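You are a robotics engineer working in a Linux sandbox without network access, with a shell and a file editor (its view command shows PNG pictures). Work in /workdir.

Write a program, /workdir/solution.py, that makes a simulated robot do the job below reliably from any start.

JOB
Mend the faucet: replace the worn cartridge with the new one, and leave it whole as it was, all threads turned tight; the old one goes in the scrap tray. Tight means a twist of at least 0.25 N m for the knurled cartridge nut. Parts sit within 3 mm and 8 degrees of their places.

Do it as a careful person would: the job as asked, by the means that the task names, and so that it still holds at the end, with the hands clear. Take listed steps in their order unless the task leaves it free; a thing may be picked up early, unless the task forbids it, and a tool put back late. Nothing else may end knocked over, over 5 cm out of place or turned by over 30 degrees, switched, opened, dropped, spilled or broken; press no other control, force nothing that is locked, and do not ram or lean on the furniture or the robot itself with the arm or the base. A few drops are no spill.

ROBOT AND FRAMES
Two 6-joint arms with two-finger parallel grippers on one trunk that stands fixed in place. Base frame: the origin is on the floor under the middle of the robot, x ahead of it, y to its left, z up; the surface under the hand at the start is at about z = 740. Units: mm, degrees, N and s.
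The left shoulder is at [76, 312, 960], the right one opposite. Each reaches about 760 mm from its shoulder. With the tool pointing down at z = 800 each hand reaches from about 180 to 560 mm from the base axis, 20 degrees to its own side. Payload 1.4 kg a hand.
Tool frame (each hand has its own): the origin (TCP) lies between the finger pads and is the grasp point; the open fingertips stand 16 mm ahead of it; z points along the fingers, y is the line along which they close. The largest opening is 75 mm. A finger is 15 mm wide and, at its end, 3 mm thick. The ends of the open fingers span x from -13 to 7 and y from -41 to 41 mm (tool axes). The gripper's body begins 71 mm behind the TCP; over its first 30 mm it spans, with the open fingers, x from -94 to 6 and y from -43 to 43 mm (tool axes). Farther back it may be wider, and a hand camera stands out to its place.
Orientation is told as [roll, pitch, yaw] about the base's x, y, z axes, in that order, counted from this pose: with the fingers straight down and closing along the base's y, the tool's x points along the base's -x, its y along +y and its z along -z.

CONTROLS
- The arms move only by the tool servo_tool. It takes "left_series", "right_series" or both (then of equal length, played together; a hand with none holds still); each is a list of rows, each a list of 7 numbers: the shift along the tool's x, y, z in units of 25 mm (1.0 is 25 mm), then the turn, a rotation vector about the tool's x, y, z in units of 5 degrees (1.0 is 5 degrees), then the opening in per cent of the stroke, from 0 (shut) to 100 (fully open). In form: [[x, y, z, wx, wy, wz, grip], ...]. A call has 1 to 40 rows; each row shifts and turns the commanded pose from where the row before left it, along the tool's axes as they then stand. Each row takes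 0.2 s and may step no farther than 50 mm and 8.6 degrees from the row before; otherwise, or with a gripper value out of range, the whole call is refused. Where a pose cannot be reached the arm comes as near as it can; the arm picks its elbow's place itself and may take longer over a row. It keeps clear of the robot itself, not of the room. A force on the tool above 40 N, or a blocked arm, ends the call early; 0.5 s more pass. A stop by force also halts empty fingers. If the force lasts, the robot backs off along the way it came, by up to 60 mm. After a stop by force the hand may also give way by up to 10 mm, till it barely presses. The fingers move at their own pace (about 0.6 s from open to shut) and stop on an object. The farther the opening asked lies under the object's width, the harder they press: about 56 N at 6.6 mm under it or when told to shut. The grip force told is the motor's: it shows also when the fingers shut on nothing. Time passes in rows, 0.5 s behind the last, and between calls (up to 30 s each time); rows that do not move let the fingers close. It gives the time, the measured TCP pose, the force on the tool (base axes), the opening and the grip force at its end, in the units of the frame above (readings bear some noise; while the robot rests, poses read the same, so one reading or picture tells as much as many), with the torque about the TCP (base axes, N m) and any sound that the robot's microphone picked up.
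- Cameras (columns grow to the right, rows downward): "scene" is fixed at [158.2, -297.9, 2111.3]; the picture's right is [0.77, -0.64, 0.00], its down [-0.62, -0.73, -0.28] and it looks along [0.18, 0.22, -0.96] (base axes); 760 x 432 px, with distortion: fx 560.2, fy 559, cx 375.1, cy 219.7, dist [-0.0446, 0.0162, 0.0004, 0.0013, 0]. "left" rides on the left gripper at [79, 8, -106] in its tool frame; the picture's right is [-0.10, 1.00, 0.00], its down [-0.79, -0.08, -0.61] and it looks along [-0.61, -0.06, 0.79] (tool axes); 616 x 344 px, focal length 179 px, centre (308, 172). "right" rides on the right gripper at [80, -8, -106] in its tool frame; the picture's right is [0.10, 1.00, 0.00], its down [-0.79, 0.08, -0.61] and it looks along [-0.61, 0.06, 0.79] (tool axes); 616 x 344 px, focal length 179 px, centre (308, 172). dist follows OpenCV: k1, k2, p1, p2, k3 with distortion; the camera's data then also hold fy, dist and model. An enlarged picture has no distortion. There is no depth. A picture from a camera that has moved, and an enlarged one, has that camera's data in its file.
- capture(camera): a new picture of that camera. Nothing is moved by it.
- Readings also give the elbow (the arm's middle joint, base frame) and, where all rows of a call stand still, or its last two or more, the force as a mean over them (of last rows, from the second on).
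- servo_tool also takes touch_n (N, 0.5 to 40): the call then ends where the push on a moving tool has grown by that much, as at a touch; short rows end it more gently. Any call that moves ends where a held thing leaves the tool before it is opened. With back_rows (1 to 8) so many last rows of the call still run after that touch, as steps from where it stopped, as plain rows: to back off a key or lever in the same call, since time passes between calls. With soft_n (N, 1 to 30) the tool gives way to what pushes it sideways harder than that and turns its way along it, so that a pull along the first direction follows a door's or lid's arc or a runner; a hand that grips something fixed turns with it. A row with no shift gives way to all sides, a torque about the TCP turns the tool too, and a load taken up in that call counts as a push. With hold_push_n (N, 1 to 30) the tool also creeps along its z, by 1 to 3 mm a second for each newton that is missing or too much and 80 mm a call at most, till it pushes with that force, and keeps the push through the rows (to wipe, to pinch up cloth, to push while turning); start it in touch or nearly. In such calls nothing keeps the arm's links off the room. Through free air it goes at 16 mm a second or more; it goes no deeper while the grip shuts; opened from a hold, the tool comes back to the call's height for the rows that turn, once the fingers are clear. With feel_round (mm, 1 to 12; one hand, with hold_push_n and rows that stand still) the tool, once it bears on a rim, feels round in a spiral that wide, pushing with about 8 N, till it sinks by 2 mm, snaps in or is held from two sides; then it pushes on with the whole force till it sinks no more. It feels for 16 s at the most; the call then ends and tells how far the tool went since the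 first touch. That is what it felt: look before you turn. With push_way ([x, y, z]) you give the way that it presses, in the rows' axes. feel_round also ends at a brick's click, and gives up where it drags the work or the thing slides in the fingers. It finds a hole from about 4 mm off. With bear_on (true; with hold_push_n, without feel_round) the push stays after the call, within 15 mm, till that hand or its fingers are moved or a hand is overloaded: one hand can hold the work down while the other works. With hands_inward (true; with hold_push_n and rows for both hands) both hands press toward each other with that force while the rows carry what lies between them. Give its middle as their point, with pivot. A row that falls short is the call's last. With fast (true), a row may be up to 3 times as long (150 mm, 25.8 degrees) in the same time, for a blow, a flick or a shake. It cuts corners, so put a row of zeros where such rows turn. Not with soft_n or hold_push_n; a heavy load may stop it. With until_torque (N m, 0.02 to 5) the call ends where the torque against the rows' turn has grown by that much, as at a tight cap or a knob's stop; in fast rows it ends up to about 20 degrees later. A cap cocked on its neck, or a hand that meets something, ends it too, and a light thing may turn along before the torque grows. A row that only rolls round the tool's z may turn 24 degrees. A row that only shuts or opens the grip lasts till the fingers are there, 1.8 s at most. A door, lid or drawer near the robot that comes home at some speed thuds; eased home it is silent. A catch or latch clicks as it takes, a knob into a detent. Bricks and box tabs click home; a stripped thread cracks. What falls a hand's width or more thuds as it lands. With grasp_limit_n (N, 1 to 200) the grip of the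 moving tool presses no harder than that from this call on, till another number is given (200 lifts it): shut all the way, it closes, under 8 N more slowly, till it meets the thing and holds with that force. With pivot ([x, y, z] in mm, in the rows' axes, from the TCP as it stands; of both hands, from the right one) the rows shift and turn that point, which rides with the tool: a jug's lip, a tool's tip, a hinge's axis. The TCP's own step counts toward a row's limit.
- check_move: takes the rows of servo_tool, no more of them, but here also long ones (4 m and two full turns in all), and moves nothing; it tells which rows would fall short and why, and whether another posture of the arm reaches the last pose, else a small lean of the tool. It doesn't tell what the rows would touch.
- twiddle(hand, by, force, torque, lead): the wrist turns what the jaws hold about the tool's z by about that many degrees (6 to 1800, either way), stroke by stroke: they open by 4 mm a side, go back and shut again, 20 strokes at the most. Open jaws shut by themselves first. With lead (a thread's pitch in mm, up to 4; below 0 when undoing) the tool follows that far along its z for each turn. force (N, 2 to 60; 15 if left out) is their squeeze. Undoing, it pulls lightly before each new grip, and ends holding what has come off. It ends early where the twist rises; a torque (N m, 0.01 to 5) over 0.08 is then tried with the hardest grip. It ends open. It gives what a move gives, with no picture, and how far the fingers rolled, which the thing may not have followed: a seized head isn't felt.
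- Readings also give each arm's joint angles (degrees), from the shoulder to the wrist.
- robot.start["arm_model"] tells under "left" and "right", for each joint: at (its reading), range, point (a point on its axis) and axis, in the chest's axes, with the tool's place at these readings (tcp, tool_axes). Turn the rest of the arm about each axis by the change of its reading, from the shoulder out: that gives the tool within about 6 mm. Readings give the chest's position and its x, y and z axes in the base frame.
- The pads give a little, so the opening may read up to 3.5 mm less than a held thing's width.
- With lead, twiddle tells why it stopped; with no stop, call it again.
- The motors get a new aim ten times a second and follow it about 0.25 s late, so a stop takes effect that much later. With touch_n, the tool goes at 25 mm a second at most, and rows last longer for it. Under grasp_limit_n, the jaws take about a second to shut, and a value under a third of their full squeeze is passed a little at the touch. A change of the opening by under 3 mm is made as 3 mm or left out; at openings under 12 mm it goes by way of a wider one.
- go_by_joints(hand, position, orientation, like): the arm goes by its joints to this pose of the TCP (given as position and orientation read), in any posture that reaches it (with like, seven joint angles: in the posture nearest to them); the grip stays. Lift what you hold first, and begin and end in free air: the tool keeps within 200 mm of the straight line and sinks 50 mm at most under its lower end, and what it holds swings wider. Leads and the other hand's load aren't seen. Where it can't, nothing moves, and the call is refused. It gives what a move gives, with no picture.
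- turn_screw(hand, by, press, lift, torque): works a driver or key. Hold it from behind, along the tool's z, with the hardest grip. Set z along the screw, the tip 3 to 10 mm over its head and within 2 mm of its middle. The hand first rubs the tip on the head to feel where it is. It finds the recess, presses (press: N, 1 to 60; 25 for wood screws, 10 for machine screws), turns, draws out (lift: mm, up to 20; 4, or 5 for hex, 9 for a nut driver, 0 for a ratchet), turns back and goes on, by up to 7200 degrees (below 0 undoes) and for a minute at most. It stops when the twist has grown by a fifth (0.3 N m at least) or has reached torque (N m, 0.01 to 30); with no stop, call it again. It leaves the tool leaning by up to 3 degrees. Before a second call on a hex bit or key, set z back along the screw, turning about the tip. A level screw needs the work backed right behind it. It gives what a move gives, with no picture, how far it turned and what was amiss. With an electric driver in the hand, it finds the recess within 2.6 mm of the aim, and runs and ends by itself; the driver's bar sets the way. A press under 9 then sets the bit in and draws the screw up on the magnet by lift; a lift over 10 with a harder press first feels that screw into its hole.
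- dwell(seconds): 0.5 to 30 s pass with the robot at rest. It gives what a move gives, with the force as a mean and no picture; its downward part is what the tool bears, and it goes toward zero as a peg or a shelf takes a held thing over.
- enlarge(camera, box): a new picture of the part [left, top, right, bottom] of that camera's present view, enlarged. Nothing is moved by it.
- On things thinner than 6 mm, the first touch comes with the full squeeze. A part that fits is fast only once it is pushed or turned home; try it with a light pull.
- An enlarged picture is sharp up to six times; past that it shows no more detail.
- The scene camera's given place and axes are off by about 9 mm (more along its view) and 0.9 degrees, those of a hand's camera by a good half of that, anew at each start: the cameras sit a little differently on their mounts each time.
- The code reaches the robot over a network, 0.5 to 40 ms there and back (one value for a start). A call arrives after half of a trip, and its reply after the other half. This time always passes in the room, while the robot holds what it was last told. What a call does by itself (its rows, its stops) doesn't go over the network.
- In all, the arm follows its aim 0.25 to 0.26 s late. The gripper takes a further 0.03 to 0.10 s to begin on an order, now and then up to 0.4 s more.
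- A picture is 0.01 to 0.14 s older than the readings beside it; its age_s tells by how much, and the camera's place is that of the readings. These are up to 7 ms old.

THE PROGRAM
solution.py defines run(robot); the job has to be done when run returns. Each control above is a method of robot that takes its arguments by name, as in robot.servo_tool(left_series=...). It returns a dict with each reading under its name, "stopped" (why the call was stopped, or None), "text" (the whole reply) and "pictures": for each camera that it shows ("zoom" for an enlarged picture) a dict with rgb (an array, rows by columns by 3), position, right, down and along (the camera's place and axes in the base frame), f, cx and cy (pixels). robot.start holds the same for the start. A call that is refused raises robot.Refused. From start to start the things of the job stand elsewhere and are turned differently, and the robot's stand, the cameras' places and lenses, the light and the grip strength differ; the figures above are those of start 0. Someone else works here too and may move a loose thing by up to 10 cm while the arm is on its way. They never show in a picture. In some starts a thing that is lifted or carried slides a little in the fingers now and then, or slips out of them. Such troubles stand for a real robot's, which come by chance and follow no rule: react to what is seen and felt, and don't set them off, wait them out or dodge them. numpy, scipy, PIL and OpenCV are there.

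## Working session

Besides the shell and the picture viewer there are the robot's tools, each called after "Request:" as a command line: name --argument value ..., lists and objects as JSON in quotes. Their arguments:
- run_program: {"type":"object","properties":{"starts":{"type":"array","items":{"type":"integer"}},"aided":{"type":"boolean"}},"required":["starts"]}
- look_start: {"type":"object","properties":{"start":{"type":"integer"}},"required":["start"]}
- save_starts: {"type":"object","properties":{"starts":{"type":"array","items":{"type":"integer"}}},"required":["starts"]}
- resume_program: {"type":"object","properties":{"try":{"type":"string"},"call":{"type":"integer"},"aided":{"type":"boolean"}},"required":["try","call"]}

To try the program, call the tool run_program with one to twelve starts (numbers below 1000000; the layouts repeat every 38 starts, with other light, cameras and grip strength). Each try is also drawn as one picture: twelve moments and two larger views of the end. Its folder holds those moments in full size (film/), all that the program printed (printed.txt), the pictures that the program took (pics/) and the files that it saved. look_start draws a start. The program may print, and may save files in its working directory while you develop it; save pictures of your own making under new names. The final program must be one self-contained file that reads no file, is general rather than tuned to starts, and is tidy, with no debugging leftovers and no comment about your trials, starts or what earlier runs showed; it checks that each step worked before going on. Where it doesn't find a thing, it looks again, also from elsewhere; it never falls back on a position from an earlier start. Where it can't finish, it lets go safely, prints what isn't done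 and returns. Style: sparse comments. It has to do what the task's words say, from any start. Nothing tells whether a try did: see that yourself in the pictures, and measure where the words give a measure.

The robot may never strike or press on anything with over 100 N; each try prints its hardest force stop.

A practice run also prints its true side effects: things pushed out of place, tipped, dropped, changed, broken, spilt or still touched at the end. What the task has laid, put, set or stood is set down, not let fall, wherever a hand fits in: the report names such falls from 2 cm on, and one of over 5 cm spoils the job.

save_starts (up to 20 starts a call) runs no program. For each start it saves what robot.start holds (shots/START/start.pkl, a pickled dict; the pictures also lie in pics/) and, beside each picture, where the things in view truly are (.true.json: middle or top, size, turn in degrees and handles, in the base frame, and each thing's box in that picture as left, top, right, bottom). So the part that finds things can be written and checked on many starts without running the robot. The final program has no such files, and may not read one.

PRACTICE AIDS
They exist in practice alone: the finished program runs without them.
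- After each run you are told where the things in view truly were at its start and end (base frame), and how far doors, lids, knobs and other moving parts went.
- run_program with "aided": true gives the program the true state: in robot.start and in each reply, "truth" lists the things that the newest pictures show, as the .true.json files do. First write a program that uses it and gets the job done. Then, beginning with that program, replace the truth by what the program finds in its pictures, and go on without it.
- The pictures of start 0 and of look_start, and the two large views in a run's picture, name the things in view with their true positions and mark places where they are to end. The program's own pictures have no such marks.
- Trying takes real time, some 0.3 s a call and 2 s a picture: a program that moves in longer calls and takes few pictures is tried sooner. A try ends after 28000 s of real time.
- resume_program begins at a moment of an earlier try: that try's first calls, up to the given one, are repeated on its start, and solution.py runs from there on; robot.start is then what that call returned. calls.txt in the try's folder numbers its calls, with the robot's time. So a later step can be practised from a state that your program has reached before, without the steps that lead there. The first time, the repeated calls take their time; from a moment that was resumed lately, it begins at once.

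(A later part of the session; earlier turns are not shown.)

```bash
cd /workdir && cat src/f_bench.py
```

```text
# ---------------------------------------------------------------- the table from above

CELL = 5.0
GRID = np.mgrid[0:1000:CELL, -800:800:CELL].transpose(1, 2, 0)
LIFT = 80.0

# Poses for a part with the cost of each; `mounted` tells whether they are on the faucet.
Goal = namedtuple('Goal', 'poses costs mounted')


def cells(points):
    index = np.clip(np.rint((points[..., :2] - GRID[0, 0]) / CELL), 0, np.array(GRID.shape[:2]) - 1).astype(int)
    return index[..., 0], index[..., 1]


def grown(image, radius):
    """A mask or height map widened by a radius, or narrowed by a negative one."""
    disc = cv2.getStructuringElement(cv2.MORPH_ELLIPSE, (2 * round(abs(radius) / CELL) + 1,) * 2)
    return (cv2.dilate if radius > 0 else cv2.erode)(image.astype(np.float32), disc).astype(image.dtype)


def top_view(picture, eye, level=0.0):
    return picture.colours(apply(inv(eye), np.dstack([GRID, np.full(GRID.shape[:2], TABLE + level)])))


def patches(picture, eye, thing):
    """Patches on the table that look like the thing, the likeliest first; each as the poses it would have there."""
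    view = top_view(picture, eye, thing.level)
    gap = np.clip(thing.area / 300, 10, 22)
    count, labels = cv2.connectedComponents(grown(grown(view == thing.colour, gap), -gap).astype(np.uint8))
    found = []
    for patch in (labels == k for k in range(1, count)):
        size = patch.sum() * CELL ** 2 / thing.area
        if 0.2 < size < 4 and np.mean(view[grown(patch, 25) & ~grown(patch, 10)] == 'table') > 0.3:
            middle, (length, breadth), angle = cv2.minAreaRect(GRID[patch].astype(np.float32))
            yaw = angle - 90 * (length > breadth)
            far = 0 if thing.at is None else norm(middle - thing.T[:2, 3]) / 150
            found.append((abs(np.log(size)) + far, [upright((*middle, TABLE), yaw + turn) @ pose(-thing.middle) for turn in thing.turns]))
    return [poses for _, poses in sorted(found, key=lambda item: item[0])[:3]]


def gaps(tools, points, ground):
    """How high the lowest of the points stays over the ground, at each pose of the tool."""
    found = [np.zeros(0)]
    for first in range(0, len(tools), 2000):
        T = tools[first:first + 2000]
        room = points @ T[:, :3, :3].transpose(0, 2, 1) + T[:, None, :3, 3]
        found.append((room[..., 2] - ground[cells(room)]).min(1))
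    return np.concatenate(found)


class Bench:
    """What stands where, and how the hands get about and look at it."""

    def __init__(self, robot):
        self.robot, self.arms = robot, [Arm(robot, 'left'), Arm(robot, 'right')]
        self.faucet = Thing('faucet', BODY, 'teal', 7000, 8, (90, 270, 0, 180))
        self.tray = Thing('scrap tray', TRAY, 'yellow', 13000, 12)
        self.worn, self.new = cartridge('worn cartridge', 'brown'), cartridge('new cartridge', 'blue')
        self.nut = Part('nut', NUT, 'yellow', 1800, 10, width=47, tips=2, seat=88, mouth=104.5, capture=1.2)
        self.ring = Part('ring', RING, 'red', 850, 6, width=31.3, tips=2, seat=103, mouth=116, capture=1.3)
        self.dome = Part('dome', DOME, 'grey', 1100, 30, width=52.4, tips=3, seat=86, mouth=102.7, capture=1.0)
        self.lever = Part('lever', LEVER, 'grey', 2000, 22, (0, 180), width=29.4, tips=2, seat=120.5, mouth=138, capture=0.6,
                          yaws=(90,), tilts=(0, 5, -5, -10, -20))
        self.lever.middle = np.array([0, 35.5, 0])
        self.things = [self.faucet, self.tray, self.worn, self.new, self.nut, self.ring, self.dome, self.lever]
        for part in self.worn, self.nut, self.ring, self.dome, self.lever:
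            part.base, part.at = self.faucet, upright((0, 0, part.seat))
        self.lever.at = stepped(self.lever.at, (0, 0, 0, -3, 0, 0))
        self.clutter = np.full(GRID.shape[:2], TABLE + 1)
        self.table_hues = {}
        for name, shot in robot.start['pictures'].items():
            picture = Picture(shot)
            pixels = picture.project(apply(inv(camera_pose(shot)), np.mgrid[250:650:10, -450:450:10, TABLE:TABLE + 1].reshape(3, -1).T))
            hues = picture.at(picture.hues, pixels[picture.shows(pixels)])
            self.table_hues[name] = np.median(np.vstack([hues[hues[:, 0] > 0.1], (0.2, -0.05)]), axis=0)
        self.scene_shift = np.zeros(3)

    def standing(self):
        held = [arm.held for arm in self.arms]
        return [thing for thing in self.things if thing not in held and (thing.base or thing).at is not None]

    # -------- keeping clear

    def ground(self, skip=()):
        """How high things stand on and near each cell."""
        heights = self.clutter.copy()
        for thing in self.standing():
            if thing not in skip and thing.base not in skip:
                points = apply(thing.T, thing.points)
                np.maximum.at(heights, cells(points), points[:, 2])
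        return grown(heights, 10)

    def rate(self, arm, part, tools, mounted):
        """The cost of taking or leaving the part with the tool at each pose; infinite where that can't be done."""
        flat = tools.reshape(-1, 4, 4)
        lean = np.degrees(np.arccos(np.clip(-flat[:, 2, 2], -1, 1)))
        costs = np.where(mounted & (lean > 22), np.inf, lean / 25)
        for height in 0, self.lift(part, mounted):
            joints, spare = arm.solve(raised(flat, height))
            costs += np.where(spare > 2.5, 8 / spare.clip(2.5, 30) + abs(joints - arm.joints).max(1) / 600, np.inf)
        ground, able = self.ground([part, self.faucet] if mounted else [part]), np.isfinite(costs)
        for heights, cost in (ground, np.inf), (grown(ground, 15), 1.0):
            costs[able] += np.where(gaps(flat[able], hand_points(part.opening), heights) > -0.5, 0, cost)
        return costs.reshape(tools.shape[:-2])

    @staticmethod
    def lift(part, mounted):
        return part.clear + 9 - part.seat if mounted else LIFT

    def spots(self, part):
        """Bare places on the table for a part, the roomiest and nearest to the faucet first."""
        ground = self.ground([part])
        places = GRID[::8, ::8][ground[::8, ::8] <= TABLE]
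        poses = np.array([upright((*place, TABLE), yaw) for place in places if 280 < place[0] < 600 for yaw in range(0, 360, 30)])
        poses = poses.reshape(-1, 4, 4)
        poses = poses[gaps(poses, part.points, grown(ground, 15)) > -0.5]
        costs = np.linalg.norm(poses[:, :2, 3] - self.faucet.T[:2, 3], axis=1) / 400
        return Goal(poses, costs + 0.5 * (gaps(poses, part.points, grown(ground, 40)) < -0.5), False)

    def route(self, arm, goal):
        """Joint angles between which the hand and its load keep clear of everything, from here to the goal."""
        points = hand_points(arm.width)
        if arm.held:
            points = np.vstack([points, apply(arm.grasp, arm.held.points)])
        ground = np.maximum(self.ground(), TABLE + 55)
        ends = arm.true([arm.joints, goal])
        at_ends = gaps(ends, points, ground)

        def is_clear(a, b, margin):
            tools = arm.true(np.linspace(a, b, int(abs(b - a).max() / 1.2) + 3))
            needed = np.full(len(tools), margin)
            for end, gap in zip(ends, at_ends):
                near = np.linalg.norm(tools[:, :2, 3] - end[:2, 3], axis=1) < (45 if gap > 2 else 8)
                needed[near] = np.minimum(needed[near], gap - 2)
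            return np.all(gaps(tools, points, ground) >= needed)

        def stops(T):
            inward = (arm.chain.points[0] - T[:3, 3]) * (1, 1, 0)
            joints, spare = arm.solve([shifted(T, inward / norm(inward) * back + UP * up) for back in (0, 60, 130) for up in (0, 25, 70, 130)])
            return joints[spare > 1]

        for margin in 20.0, 8.0:
            firsts = [q for q in stops(ends[0]) if is_clear(arm.joints, q, margin)]
            lasts = [q for q in stops(ends[1]) if is_clear(q, goal, margin)]
            ways = [[arm.joints, a, b, goal] for a in [arm.joints, *firsts] for b in [goal, *lasts]]
            for way in sorted(ways, key=lambda way: np.sqrt(np.linalg.norm(np.diff(way, axis=0), axis=1)).sum()):
                if is_clear(way[1], way[2], margin):
                    return way
        raise Trouble('there is no clear way for the hand')

    def park(self, arm):
        if norm(between(arm.tool, arm.home)) > 30:
            self.travel(arm, arm.home)

    def travel(self, arm, T):
        for other in self.arms:
            if other is not arm and T is not arm.home:
                self.park(other)
        if not arm.tracked:
            arm.jump(arm.reading)
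        (goal,), (spare,) = arm.solve(T)
        if spare < 0:
            raise Trouble('the arm cannot reach that far')
        way, path = self.route(arm, goal), []
        for a, b in zip(way, way[1:]):
            tools = arm.true(np.linspace(a, b, 9))
            length = 8 * max(max(norm(s[:3]) / 38, norm(s[3:]) / 6.5) for s in map(between, tools, tools[1:]))
            path += [a + (b - a) * s for s in eased(length) if length > 0.01]
        arm.follow(path or [goal])
        if arm.stopped or norm(arm.tool[:3, 3] - T[:3, 3]) > 20:
            arm.lose_track()
            raise Trouble('the arm was held up on its way')

    # -------- seeing

    def shoot(self, arm, points, margin=8.0):
        points = np.vstack([points + step * margin for step in np.vstack([np.eye(3), -np.eye(3)])])
        if arm.held:
            points = np.vstack([points, apply(arm.tool @ arm.grasp, arm.held.points * 1.2)])
        picture = arm.picture(points)
        picture.table_hue = self.table_hues[arm.side]
        arm.cover_fingers(picture)
        return picture

    def shape_of(self, thing, without=None):
        return thing.shape + [Placed(piece, part.at) for part in self.standing() if part.base is thing and part is not without
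                              for piece in part.shape]

    def solids(self, arm, thing, T):
        """What may hide a thing at T from the camera."""
        back = inv(arm.eye)
        found = [(other.shape, back @ other.T) for other in self.standing()
                 if thing not in (other, other.base) and norm(other.T[:2, 3] - T[:2, 3]) < 130]
        return found + [(arm.held.shape, inv(arm.camera) @ arm.grasp)] if arm.held not in (None, thing) else found

    def sight(self, arm, picture, thing, poses, own):
        """Fit the thing to the picture near one of the poses, with the spread `own`; this also corrects the arm."""
        fits = []
        for T in poses:
            sway, prior = arm.sway(T), inv(arm.eye) @ T
            cov = sway @ arm.doubt @ sway.T + own
            fits.append((locate(picture, self.shape_of(thing), prior, cov, self.solids(arm, thing, T)), sway, cov, prior))
        fit, sway, cov, prior = max(fits, key=lambda item: item[0].score)
        if fit.score < 0.4 or fit.count < 20:
            return False
        arm.learn(sway, cov, between(prior, fit.T), fit.cov)
        T = arm.eye @ fit.T
        if thing.base:
            thing.at = inv(thing.base.T) @ T
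        else:
            thing.stand(T[:3, 3], yaw_of(T), arm)
        return True

    def sight_held(self, arm, picture):
        """Measure how the part lies in the fingers; it may have slid along the pads or swung between them."""
        part, prior = arm.held, inv(arm.camera) @ arm.grasp
        J = jacobian(lambda step: stepped(pose((-3, 0, 8)), step) @ pose((3, 0, -8)) @ arm.grasp, 6)
        others = self.solids(arm, part, arm.tool)
        for sigmas in (1.5, 0.6, 1.5, 0.7, 1.5, 1.5), (5, 0.7, 6, 0.8, 8, 3):
            fit = locate(picture, part.shape, prior, J @ spread(*sigmas) @ J.T, others)
            if fit.score > 0.5:
                break
        if fit.score > 0.35:
            arm.grasp = arm.camera @ fit.T
        return fit.score > 0.35

    def look(self, arm, thing):
        """Look at a thing where it is thought to be, and at the part in the hand."""
        base = thing.base or thing
        points = [apply(other.T, other.points) for other in self.standing() if base in (other, other.base)]
        sway = arm.sway(base.T)[:3]
        picture = self.shoot(arm, np.vstack(points), 8 + 2 * np.sqrt(np.diag(sway @ arm.doubt @ sway.T).max()))
        if arm.held and not self.sight_held(arm, picture):
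            raise Trouble(f'the {arm.held.name} cannot be made out in the fingers')
        own = spread(1, 1, 0.05, 0.02, 0.02, 0.3) if base is self.faucet else spread(4, 4, 0.4, 0.2, 0.2, 4)
        seen = self.sight(arm, picture, base, [base.T], own)
        if seen and thing.base:
            seen = self.sight(arm, picture, thing, [thing.T], spread(0.6, 0.6, 1, 1.5, 1.5, 3))
        return picture if seen else None

    def view(self, place, arms, level=30.0, shun=()):
        """Bring a hand's camera over a place, at a yaw unlike those to shun. Returns the arm."""
        yaws, tilts, aways = np.reshape(np.meshgrid(range(-120, 121, 15), (0, -15, -30, -45), (130, 200, 300)), (3, -1))
        tools = np.array([tool_at((*place[:2], TABLE + level), yaw, tilt) @ pose((0, 0, -away)) for yaw, tilt, away in zip(yaws, tilts, aways)])
        clear = gaps(tools, hand_points(75), np.maximum(grown(self.ground(), 25), TABLE + 60)) > 25
        alike = sum(abs(yaws - yaw) < 50 for yaw in shun)
        options = []
        for arm in arms:
            joints, spare = arm.solve(tools)
            costs = abs(joints - arm.joints).max(1) / 150 - tilts / 30 + aways / 50 + 8 / spare.clip(2, 30) + 3 * alike
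            costs[~clear | (spare < 4)] = np.inf
            options.append((costs.min(), arm, tools[costs.argmin()]))
        cost, arm, tool = min(options, key=lambda option: option[0])
        if np.isfinite(cost):
            self.travel(arm, tool)
            return arm

    def overview(self):
        """The scene camera's picture and pose, with the arms drawn back and blanked out."""
        for arm in self.arms:
            self.park(arm)
        height, width = self.robot.start['pictures']['scene']['rgb'].shape[:2]
        shot = self.robot.enlarge(camera='scene', box=[0, 0, width, height])['pictures']['zoom']
        picture, eye = Picture(shot), shifted(camera_pose(shot), self.scene_shift)
        picture.table_hue = self.table_hues['scene']
        for arm in self.arms:
            hand = apply(arm.tool, hand_points(75))
            for points in hand, [arm.chain.points[0], arm.elbow], [arm.elbow, apply(arm.tool, (-44, 0, -220))]:
                pad = 25 if points is hand else 75
                picture.cover(apply(inv(eye), np.vstack([points + step * pad for step in np.vstack([np.eye(3), -np.eye(3)])])))
        return picture, eye

    def places_for(self, thing):
        """Where to look for a thing: where it was, where the scene camera shows its like, then all over the table."""
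        if thing.at is not None:
            yield thing.T[:2, 3]
        for poses in patches(*self.overview(), thing):
            yield apply(poses[0], thing.middle)[:2]
        yield from itertools.product((520, 340), (250, 450, 50, -150, -350))

    def find(self, thing, arms=None):
        """Find a thing that stands on the table with a hand's camera."""
        level = 75 if thing is self.faucet else 30
        for place in self.places_for(thing):
            arm = self.view(place, arms or self.arms, level) or self.view(place, self.arms, level)
            if not arm:
                continue
            for poses in patches(self.shoot(arm, np.array([(*place, TABLE)]), 170), arm.eye, thing):
                middle = apply(poses[0], thing.middle)
                if norm(middle[:2] - place) > 60:
                    arm, place = self.view(middle, [arm], level) or arm, middle[:2]
                picture = self.shoot(arm, np.vstack([apply(T, thing.points) for T in poses]), 40 if thing is self.faucet else 25)
                if len(thing.turns) == 1 and thing.at is not None and thing is not self.tray:
                    poses = [upright(poses[0][:3, 3], yaw_of(thing.T))]
                if self.sight(arm, picture, thing, poses, spread(9, 9, 0.4, 0.2, 0.2, 10)):
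                    return
        raise Trouble(f'the {thing.name} was not found')

    def find_lug(self, part):
        """The stem tells a cartridge's yaw but for quarter turns; see on which side the lug stands out."""
        arm, shun = part.seen_by, []
        probes = np.mgrid[-1.5:1.6:1, 18.3:19.5:0.5, 27:34.5:1].reshape(3, -1).T
        for _ in range(4):
            picture = self.look(arm, part)
            if not picture:
                break
            shares = []
            for quarter in range(4):
                T = inv(arm.eye) @ stepped(part.T, (0, 0, 0, 0, 0, 90 * quarter))
                points = apply(T, probes)
                rays = probes - inv(T)[:3, 3]
                along = probes[:, None] + (rays / np.linalg.norm(rays, axis=1)[:, None])[:, None] * np.arange(-50, 51)[:, None]
                seen = picture.colours(points[~BARREL.contains(along, -0.7).any(1)])
                shares.append(np.sum(seen == part.colour) / (np.sum(seen != '') + 8))
            if max(shares) > 0.55 and sorted(shares)[-2] < 0.25:
                part.stand(part.T[:3, 3], yaw_of(part.T) + 90 * np.argmax(shares), arm)
                return
            shun.append(yaw_of(arm.tool @ pose(turn=TOOL_DOWN)))
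            self.view(part.T[:3, 3], [arm], shun=shun)
        part.seen_by = None
        raise Trouble(f'the lug of the {part.name} was not seen')

    def survey(self):
        for arm in self.arms:
            arm.jump(arm.home)
            arm.fingers(75)
            arm.find_camera()
        picture, eye = self.overview()
        self.chart(picture, eye)
        found = patches(picture, eye, self.faucet)
        if found:
            self.faucet.at = found[0][0]
        self.find(self.faucet)
        if found and norm(self.faucet.T[:3, 3] - found[0][0][:3, 3]) < 80:
            self.scene_shift = self.faucet.T[:3, 3] - found[0][0][:3, 3]
        eye = shifted(eye, self.scene_shift)
        self.chart(picture, eye)
        for thing in self.tray, self.new:
            found = patches(picture, eye, thing)
            if found:
                thing.at = found[0][0]
            else:
                self.find(thing)

    def chart(self, picture, eye):
        """Map what else stands about: low clutter, and large tall things such as the leaflet."""
        view = top_view(picture, eye)
        tall = grown(grown(grown(view == 'grey', 25), -80), 60)
        depth = np.zeros(GRID.shape[:2])
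        for row in range(1, len(depth)):
            depth[row] = (depth[row - 1] + CELL) * tall[row]
        specks = ~grown(grown(view != 'table', -5), 5)
        self.clutter = TABLE + np.where(specks, 0, np.where(np.isin(view, ('grey', 'green')), 35.0, 1.0))
        self.clutter = np.where(tall, TABLE + np.minimum(3 * depth, 235), self.clutter)
        self.clutter[GRID[..., 0] < 165] = TABLE + 200
```

```bash
cd /workdir && cat src/g_job.py dev/hooks.py
```

```text
# ---------------------------------------------------------------- the job

class Mender(Bench):

    def holder(self, part):
        return next((arm for arm in self.arms if arm.held is part), None)

    def plan(self, part, goal):
        """An arm and a grasp that bring the part to the goal; else those for a stop on the table, with that stop."""
        def best(costs):
            arm = min(self.arms, key=lambda arm: costs[arm].min(initial=np.inf))
            return (arm, part.grasps[costs[arm].argmin()]) if np.isfinite(costs[arm]).any() else None

        def rated(arm, goal, able=True):
            costs = np.full((len(goal.poses), len(part.grasps)), np.inf)
            able = able & np.ones(len(part.grasps), bool)
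            costs[:, able] = self.rate(arm, part, goal.poses[:, None] @ part.grasps[able], goal.mounted) + goal.costs[:, None]
            return costs

        start = {arm: rated(arm, Goal(part.T[None], np.zeros(1), bool(part.base)))[0] for arm in self.arms}
        choice = best({arm: start[arm] + rated(arm, goal, np.isfinite(start[arm])).min(0, initial=np.inf) for arm in self.arms})
        if choice:
            return *choice, None
        stops = self.spots(part)
        finish = {arm: rated(arm, goal).min(0, initial=np.inf) for arm in self.arms}
        onward = np.min([(rated(arm, stops, np.isfinite(finish[arm])) + finish[arm]).min(1) for arm in self.arms], axis=0)
        stops = Goal(stops.poses[np.isfinite(onward)], onward[np.isfinite(onward)], False)
        choice = best({arm: start[arm] + rated(arm, stops, np.isfinite(start[arm])).min(0, initial=np.inf) for arm in self.arms})
        if not choice:
            raise Trouble(f'no hand can bring the {part.name} where it has to go')
        return *choice, stops

    def take(self, part, goal):
        """Pick the part up in a way that suits the goal, changing hands or grips on the table if need be."""
        for _ in range(8):
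            arm = self.holder(part)
            if arm:
                if np.isfinite(self.rate(arm, part, goal.poses @ inv(arm.grasp), goal.mounted)).any():
                    return arm
                self.set_down(arm, self.spots(part))
            arm, grasp, stops = self.plan(part, goal)
            if not part.base and part.seen_by is not arm:
                self.find(part, [arm])
                if part is self.new:
                    self.find_lug(part)
            elif self.pick(arm, part, grasp) and stops:
                self.set_down(arm, stops)
        raise Trouble(f'the {part.name} could not be picked up')

    def close_on(self, arm, part, grasp, lift):
        """Come down on the part, looking on the way, and shut the fingers. Returns whether they hold it."""
        arm.fingers(part.opening)
        self.travel(arm, raised(part.T @ grasp, lift))
        for height in 5, 0:
            if not self.look(arm, part):
                break
            if height:
                arm.move(raised(part.T @ grasp, lift))
            arm.move(raised(part.T @ grasp, height), 10)
            if arm.stopped or arm.tool[2, 3] - arm.aimed[2, 3] > 6:
                break
        else:
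            arm.fingers(0)
            if abs(arm.width - part.width) < 2.5:
                arm.relax()
                return True
            arm.fingers(part.opening)
        arm.relax()
        arm.move(raised(arm.aimed, (part.T @ grasp)[2, 3] + lift - arm.aimed[2, 3]))
        part.seen_by = None
        return False

    def pick(self, arm, part, grasp):
        lift = self.lift(part, bool(part.base))
        if part.base:
            lift += part.seat - part.at[2, 3]
        if not self.close_on(arm, part, grasp, lift):
            return False
        arm.held, arm.grasp = part, inv(grasp)
        arm.move(raised(arm.aimed, lift), 6, free=False)
        if arm.stopped or arm.aimed[2, 3] - arm.tool[2, 3] > 8:
            arm.relax()
            self.let_go(arm, lift)
            raise Trouble(f'the {part.name} does not come off')
        part.base = None
        return True

    def let_go(self, arm, lift):
        part = arm.held
        arm.relax()
        arm.held = None
        arm.fingers(part.opening)
        arm.move(raised(arm.aimed, lift))

    def lower(self, arm, T):
        """Put the held part down at T, by touch."""
        part = arm.held
        arm.move(raised(T @ inv(arm.grasp), LIFT))
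        arm.move(raised(T @ inv(arm.grasp), 8), 10)
        for _ in range(8):
            if arm.stopped or arm.tool[2, 3] - arm.aimed[2, 3] > 4:
                break
            arm.move(raised(arm.aimed, -5), 3, free=False)
        found = arm.tool @ arm.grasp
        if abs(found[2, 3] - T[2, 3]) > 14:
            arm.relax()
            arm.move(raised(T @ inv(arm.grasp), LIFT))
            raise Trouble(f'the {part.name} found no footing')
        part.stand(found[:3, 3], yaw_of(found), arm)
        self.let_go(arm, LIFT)

    def hover(self, arm, goal):
        """Carry the held part over the best of the goal's poses, and return that."""
        part = arm.held
        costs = goal.costs + self.rate(arm, part, goal.poses @ inv(arm.grasp), goal.mounted)
        if not np.isfinite(costs).any():
            raise Trouble(f'the hand cannot bring the {part.name} there')
        T = goal.poses[costs.argmin()]
        self.travel(arm, raised(T @ inv(arm.grasp), self.lift(part, goal.mounted)))
        return T

    def set_down(self, arm, goal):
        part = arm.held
        for _ in range(6):
            T = self.hover(arm, goal)
            footprint = np.zeros(GRID.shape[:2], bool)
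            footprint[cells(apply(T, part.points))] = True
            footprint = grown(footprint, 20)
            points = np.c_[GRID[footprint], np.full(footprint.sum(), TABLE)]
            picture = self.shoot(arm, points)
            self.sight_held(arm, picture)
            picture.cover(apply(inv(arm.camera) @ arm.grasp, np.vstack([part.points + 3 * step for step in (*np.eye(3), *-np.eye(3))])))
            if np.sum(~np.isin(picture.colours(apply(inv(arm.eye), points)), ('', 'table'))) <= 4:
                return self.lower(arm, T)
            goal = goal._replace(costs=np.where(np.linalg.norm(goal.poses[:, :3, 3] - T[:3, 3], axis=1) < 60, np.inf, goal.costs))
        raise Trouble(f'there is no room to set the {part.name} down')

    def put_aside(self, part):
        if part.base or self.holder(part):
            self.set_down(self.take(part, self.spots(part)), self.spots(part))

    def in_tray(self):
        poses = [self.tray.T @ upright((0, y, 4), yaw) for y in (0, -15, 15) for yaw in range(0, 360, 30)]
        return Goal(np.array(poses), np.repeat([0, 0.7, 0.7], 12), False)

    def scrap(self):
        for _ in range(4):
            arm = self.take(self.worn, self.in_tray())
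            if self.tray.seen_by is not arm:
                self.find(self.tray, [arm])
                continue
            place = inv(self.tray.T) @ self.hover(arm, self.in_tray())
            if self.look(arm, self.tray):
                self.lower(arm, self.tray.T @ place)
                return
            self.tray.seen_by = None
        raise Trouble('the worn cartridge could not be brought to the tray')

    # -------- the nut

    def stroke(self, arm):
        """A lean of the hand, and the yaws between which it can work the nut."""
        yaws, options = np.arange(-150, 151, 5), []
        for tilt in 0, -5, -10, -15:
            tools = np.array([upright(self.nut.T[:3, 3], yaw) @ self.nut.grasp(0, tilt) for yaw in yaws])
            able = np.all([arm.solve(raised(tools, height))[1] > 6 for height in (-12, 12)], axis=0)
            able &= gaps(tools, hand_points(75), self.ground([self.faucet])) > 5
            for run in np.split(yaws, np.flatnonzero(np.diff(able)) + 1):
                if able[yaws == run[0]]:
                    reach, middle = min(130, run[-1] - run[0]), (run[0] + run[-1]) / 2
                    options.append((reach + 3 * tilt, tilt, middle - reach / 2, middle + reach / 2))
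        if not options:
            raise Trouble('the hand has no room to turn the nut')
        return max(options)[1:]

    def reach_nut(self, arm):
        """Bring the open fingers down round the nut."""
        grasps = self.nut.grasps
        costs = self.rate(arm, self.nut, self.nut.T @ grasps, True)
        tilt, low, high = self.stroke(arm)
        tools = self.nut.T @ grasps
        yaws = np.array([yaw_of(T @ pose(turn=TOOL_DOWN)) for T in tools])
        tool = tools[np.argmin(costs + 10 * ((yaws < low - 20) | (yaws > high + 20)))]
        grasp = inv(self.nut.T) @ tool
        arm.fingers(70)
        self.travel(arm, raised(tool, self.lift(self.nut, True)))
        if not self.look(arm, self.nut):
            raise Trouble('the nut is not seen on the faucet')
        arm.move(raised(self.nut.T @ grasp, self.lift(self.nut, True)))
        arm.move(self.nut.T @ grasp, 10)
        return tilt, low, high, grasp

    def grip_nut(self, arm, yaw, tilt, look):
        axis = self.nut.T[:3, 3]
        arm.turn(axis, wrap(yaw - yaw_of(arm.aimed @ pose(turn=TOOL_DOWN))))
        if look:
            self.look(arm, self.faucet)
        arm.move(upright(self.nut.T[:3, 3], yaw) @ self.nut.grasp(0, tilt))
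        arm.fingers(0)
        if abs(arm.width - self.nut.width) > 2.5:
            arm.fingers(70)
            raise Trouble('the fingers missed the nut')
        arm.relax()
        return self.nut.T[:3, 3]

    def screw(self, arm, axis, angle, rise, limit):
        """One stroke; it ends early where the twist grows by the limit. Returns how far the hand turned and rose."""
        before = arm.tool
        arm.turn(axis, angle, rise, until_torque=limit)
        turned, rose, stopped = yaw_of(arm.tool @ inv(before)), arm.tool[2, 3] - before[2, 3], arm.stopped
        self.nut.at[2, 3] = np.clip(self.nut.at[2, 3] + PITCH * turned / 360, self.nut.seat, self.nut.seat + 6.5)
        return turned, rose, stopped

    def leave_nut(self, arm, grasp):
        arm.fingers(70)
        tool = self.nut.T @ grasp
        arm.turn(self.nut.T[:3, 3], yaw_of(tool @ inv(arm.aimed)))
        arm.move(tool)
        arm.move(raised(tool, self.nut.clear + 9 - self.nut.at[2, 3]))

    def unscrew(self):
        arm = self.faucet.seen_by
        tilt, low, high, grasp = self.reach_nut(arm)
        try:
            for count in range(int(8 * 360 / (high - low))):
                axis = self.grip_nut(arm, low, tilt, count % 3 == 0)
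                _, rose, _ = self.screw(arm, axis, high - low, 10, 1.2)
                if rose > 6:
                    arm.move(raised(arm.aimed, -11), 4, free=False)
                arm.relax()
                arm.fingers(70)
                if rose > 6:
                    return
            raise Trouble('the nut does not come loose')
        finally:
            self.leave_nut(arm, grasp)

    def tighten(self):
        arm = self.faucet.seen_by
        tilt, low, high, grasp = self.reach_nut(arm)
        try:
            stopped = False
            for count in range(int(8 * 360 / (high - low))):
                axis = self.grip_nut(arm, (low + high) / 2 if stopped else high, tilt, stopped or count % 3 == 0)
                if stopped:
                    twist = 0.0
                    for _ in range(16):
                        arm.turn(axis, -1.5)
                        twist = abs(arm.torque[2])
                        if twist > 0.55 or arm.stopped:
                            break
                    stopped = False
                else:
                    twist, stopped = 0.0, self.screw(arm, axis, low - high, -10, 0.25)[2]
                arm.relax()
                arm.fingers(70)
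                if twist > 0.55:
                    return
            raise Trouble('the nut does not get tight')
        finally:
            self.leave_nut(arm, grasp)

    # -------- putting together

    def seats(self, part):
        yaws = (0,) if part in (self.new, self.lever) else range(0, 360, 15)
        poses = np.array([self.faucet.T @ upright((0, 0, part.seat), yaw) for yaw in yaws])
        return Goal(poses, np.where(np.array(yaws) == 0, 0, 0 if part is self.nut else 4.0), True)

    def offset(self, arm, seat):
        """Where the foot of the held part is, from its seat."""
        return (inv(self.faucet.T @ seat) @ arm.tool @ arm.grasp)[:3, 3]

    def bring(self, arm, seat, place, step=5.0, **options):
        arm.move(self.faucet.T @ seat @ pose(place) @ inv(arm.grasp), step, **options)

    def see_faucet(self, arm):
        if not self.look(arm, self.faucet):
            raise Trouble('the faucet is not seen')

    def enter(self, arm, seat):
        """Start the held part into its fit, by light touches round the place where it seems to belong."""
        part = arm.held
        mouth = part.mouth - part.seat
        spots = np.mgrid[-4:4.1:0.2, -4:4.1:0.2].reshape(2, -1).T
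        belief = np.exp(-0.5 * np.square(spots).sum(1) / 0.6 ** 2) + 0.04 * np.exp(-0.5 * np.square(spots).sum(1) / 1.5 ** 2)
        catches = 1 / (1 + np.exp((np.linalg.norm(spots[:, None] - spots, axis=2) - part.capture) / 0.2))
        for count in range(30):
            aim = spots[np.argmax(catches @ belief)]
            self.bring(arm, seat, (*aim, mouth + 3))
            if count % 3 == 0:
                self.see_faucet(arm)
            for _ in range(4):
                if norm(self.offset(arm, seat)[:2] - aim) < 0.5 * part.capture:
                    break
                self.bring(arm, seat, (*aim, mouth + 3))
            self.bring(arm, seat, (*aim, mouth - 8), 3, free=False)
            reached = self.offset(arm, seat)
            if reached[2] < mouth - 4:
                return reached[:2]
            belief *= 1 - 0.85 * catches[np.argmin(np.linalg.norm(spots - reached[:2], axis=1))]
        raise Trouble(f'the {part.name} does not go in')

    def fit(self, part):
        """Put a part on the faucet, as far as it goes without force."""
        goal = self.seats(part)
        arm = self.take(part, goal)
        seat = inv(self.faucet.T) @ self.hover(arm, goal)
        high = self.lift(part, True)
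        try:
            self.see_faucet(arm)
            self.bring(arm, seat, (0, 0, high))
            place = self.enter(arm, seat)
            self.bring(arm, seat, (*place, -9), free=False)
            if part is self.new:
                self.seat_lug(arm, seat)
            if part is self.dome:
                self.snap(arm)
            short = self.offset(arm, seat)[2] - (6 if part is self.nut else 0)
            if short > 3.5:
                raise Trouble(f'the {part.name} sticks {short:.0f} mm short of its seat')
        except Trouble:
            if arm.held:
                arm.relax()
                arm.move(raised(arm.aimed, high - self.offset(arm, seat)[2]), 6, free=False)
            raise
        part.base, part.at = self.faucet, raised(seat, 6 if part is self.nut else 0)
        self.let_go(arm, high - (6 if part is self.nut else 0))
        if not self.look(arm, part):
            raise Trouble(f'the {part.name} is not seen on the faucet')

    def seat_lug(self, arm, seat):
        """Turn the cartridge till its lug drops into the notch, then midway between the notch's sides."""
        axis = self.faucet.T[:3, 3]
        for angle in 10, -20, 32, -44:
            if self.offset(arm, seat)[2] < 4:
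                break
            arm.turn(axis, angle)
        else:
            return
        arm.relax()
        sides = []
        for way in 1, -1:
            arm.turn(axis, 18 * way, until_torque=0.2)
            sides.append(yaw_of(inv(self.faucet.T) @ arm.tool @ arm.grasp))
            arm.relax()
        arm.turn(axis, (sides[0] - sides[1]) / 2)

    def snap(self, arm):
        for _ in range(9):
            if 'snap' in arm.text or arm.stopped:
                break
            arm.move(raised(arm.aimed, -6), 3, free=False)
        if 'snap' not in arm.text:
            raise Trouble('the dome does not snap on')

    def steps(self):
        return [('find the faucet, the new cartridge and the tray', self.survey),
                *[(f'take the {part.name} off', lambda part=part: self.put_aside(part)) for part in (self.lever, self.dome, self.ring)],
                ('undo the nut', self.unscrew),
                ('take the nut off', lambda: self.put_aside(self.nut)),
                ('put the worn cartridge in the scrap tray', self.scrap),
                ('put the new cartridge in', lambda: self.fit(self.new)),
                ('put the nut on', lambda: self.fit(self.nut)),
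                ('tighten the nut', self.tighten),
                *[(f'put the {part.name} on', lambda part=part: self.fit(part)) for part in (self.ring, self.dome, self.lever)]]


def run(robot):
    mender = Mender(robot)
    steps = mender.steps()
    for done, (name, step) in enumerate(steps):
        for _ in range(4):
            try:
                step()
                break
            except (Trouble, robot.Refused) as trouble:
                print(f'{name}: {trouble}')
        else:
            print('Not done:', '; '.join(name for name, _ in steps[done:]))
            break
    else:
        print('The faucet is mended.')
    for arm in mender.arms:
        mender.park(arm)


# ================================================================ development only
import time as _time, functools as _ft, traceback as _tb, pickle as _pk
np.set_printoptions(precision=2, suppress=True, linewidth=220)
_LOG = open('log.txt', 'w'); _S = dict(calls=0, pics=0, truth={}, t=0, n=0, t0=_time.time(), depth=0)
def _log(*a):
    print(f"[{_S['calls']:4d} {_S['t']:6.1f}]" + ' ' * _S['depth'], *a, file=_LOG, flush=True)
def _p(T):
    return 'None' if T is None else f'({T[0,3]:.1f},{T[1,3]:.1f},{T[2,3]:.1f} y{yaw_of(T):.1f} t{tilt_of(T):.1f})'
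def _tp(T):
    D = T @ pose(turn=TOOL_DOWN); return _p(D)
class _Robot:
    def __init__(s, r): s.r = r; s.start = r.start; s.Refused = r.Refused
    def __getattr__(s, name):
        f = getattr(s.r, name)
        def g(**k):
            _S['calls'] += 1
            try: d = f(**k)
            except s.r.Refused as e:
                _log('REFUSED', name, e); raise
            _S['t'] = d.get('time_s', _S['t'])
            if name == 'enlarge': _S['pics'] += 1; _S['shot'] = d['pictures']['zoom']
            for t in d.get('truth', []):
                if 'centre' in t: _S['truth'][t['name']] = t
            if d.get('stopped'): _log('STOP', d['stopped'][:110])
            for l in d['text'].split('\n'):
                if l.startswith('heard') or 'short' in l: _log('TEXT', l[:200])
            return d
        return g
_NAMES = {'nut': 'knurled cartridge nut', 'ring': 'heat limit ring', 'dome': 'faucet dome', 'lever': 'faucet lever'}
def _true(name):
    t = _S['truth'].get(_NAMES.get(name, name))
    return '' if not t else f"TRUE {t['centre'][:2]} foot {t['foot_top_z'][0]} y{wrap(t['yaw'] + 180):.0f} t{t['tilt']}"
def _wrap(cls, name, fmt):
    f = getattr(cls, name)
    def g(self, *a, **k):
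        _S['depth'] += 1
        try: r = f(self, *a, **k)
        except Trouble as e:
            _S['depth'] -= 1; _log(name, 'TROUBLE', e); raise
        _S['depth'] -= 1
        _log(name, fmt(self, r, *a, **k)); return r
    setattr(cls, name, g)
_locate0 = locate; _FITS = []
def locate(picture, shape, prior, cov, others=(), keep=3):
    fit = _locate0(picture, shape, prior, cov, others, keep); _FITS.append((fit, picture, shape, prior, cov, others)); return fit
def _best(tag):
    fit, pic, shape, prior, cov, others = max(_FITS, key=lambda f: f[0].score); n = len(_FITS); _FITS.clear()
    e = outline(pic, shape, fit.T, others)
    _S.setdefault('draw', []).append((_S['calls'], tag, fit.score, pic.project(apply(fit.T, e[:, :3])).astype(np.float32), fit.T, prior, cov))
    return f'n{n} score {fit.score:.2f} match {fit.match:.2f} cnt {fit.count:.0f} d{between(prior, fit.T)}'
_wrap(Arm, 'find_camera', lambda s, r: f'{s.side} {_best("fingers")}')
_wrap(Bench, 'sight', lambda s, r, arm, pic, th, poses, own: f'{arm.side[0]} {th.name} {r} {_best(th.name)} -> {_p(th.T) if th.at is not None else None} {_true(th.name)}')
_wrap(Bench, 'sight_held', lambda s, r, arm, pic: f'{arm.held.name} {r} {_best("held")} -> {_p(arm.tool @ arm.grasp)} {_true(arm.held.name)}')
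_wrap(Bench, 'travel', lambda s, r, arm, T: f'{arm.side[0]} {_tp(T)} err {(arm.tool - T)[:3, 3]}')
_wrap(Bench, 'route', lambda s, r, arm, g: f'vias {int(norm(r[1] - r[0]) > 1e-6) + int(norm(r[3] - r[2]) > 1e-6)}')
_wrap(Bench, 'find', lambda s, r, th, *a: th.name)
_wrap(Bench, 'find_lug', lambda s, r, th: f'{_p(th.T)} {_true(th.name)}')
_wrap(Bench, 'survey', lambda s, r: f'shift {s.scene_shift} tray {_p(s.tray.T)} new {_p(s.new.T)}')
_wrap(Mender, 'plan', lambda s, r, part, goal: f'{part.name} {r[0].side} {_tp(part.T @ r[1])} stops {r[2] is not None}')
_wrap(Mender, 'close_on', lambda s, r, arm, part, *a: f'{part.name} {r} w {arm.width} tool {_tp(arm.tool)}')
_wrap(Mender, 'pick', lambda s, r, arm, part, g: f'{part.name} {r}')
_wrap(Mender, 'lower', lambda s, r, arm, T: f'{_p(T)}')
_wrap(Mender, 'screw', lambda s, r, arm, *a: f'turned {r[0]:.0f} rose {r[1]:.1f} torque {arm.torque} w {arm.width} off {(arm.tool - arm.aimed)[:3, 3]} {_true("nut")}')
_wrap(Mender, 'bring', lambda s, r, arm, seat, place, *a, **k: f'{np.array(place)} -> {s.offset(arm, seat)}')
_wrap(Mender, 'enter', lambda s, r, arm, seat: f'{arm.held.name} {r}')
_wrap(Mender, 'fit', lambda s, r, part: f'{part.name} at {_p(part.at)} {_true(part.name)}')
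_wrap(Mender, 'seat_lug', lambda s, r, arm, seat: f'{_p(arm.tool @ arm.grasp)}')
_wrap(Mender, 'snap', lambda s, r, arm: f'lag {(arm.tool - arm.aimed)[:3, 3]}')
_wrap(Mender, 'tighten', lambda s, r: f'{_true("nut")}')
_turn0 = Arm.turn
def _turn(s, point, angle, *a, **k):
    _turn0(s, point, angle, *a, **k)
    if abs(angle) < 50: _log(f'turn {angle:.1f} torque {s.torque} yaw {yaw_of(s.tool @ pose(turn=TOOL_DOWN)):.1f} z {s.tool[2, 3]:.1f} w {s.width}')
Arm.turn = _turn
_follow0 = Arm.follow
def _follow(s, path, free=True, **k):
    a = s.joints.copy(); play = s.play.copy()
    _follow0(s, path, free, **k)
    _S.setdefault('moves', []).append(dict(call=_S['calls'], side=s.side, start=a, path=np.array(path), lead=s.lead.copy(), end=s.joints.copy(), free=free, held=s.held.name if s.held else None, stopped=bool(s.stopped), play=play, grip=s.grip))
Arm.follow = _follow
_chart0 = Bench.chart
def _chart(s, pic, eye):
    _chart0(s, pic, eye); _S['clutter'] = s.clutter
Bench.chart = _chart
_steps0 = Mender.steps
def _steps(s):
    _S['m'] = s
    def mark(name, f):
        def g():
            _log('=====', name); f()
        return g
    return [(n, mark(n, f)) for n, f in _steps0(s)][:STEPS]
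Mender.steps = _steps
_run0 = run
def run(robot):
    try: _run0(_Robot(robot))
    except Exception:
        _log(_tb.format_exc()); print(_tb.format_exc()[-700:])
    m = _S.get('m')
    if m: _log('play', m.arms[0].play, 'errors', m.arms[0].errors, m.arms[1].errors)
    _pk.dump({k: _S.get(k) for k in ('draw', 'clutter', 'moves')}, open('dbg.pkl', 'wb'))
    print(f"calls {_S['calls']} pics {_S['pics']} real {_time.time() - _S['t0']:.0f} cpu {_time.process_time():.0f}")
```

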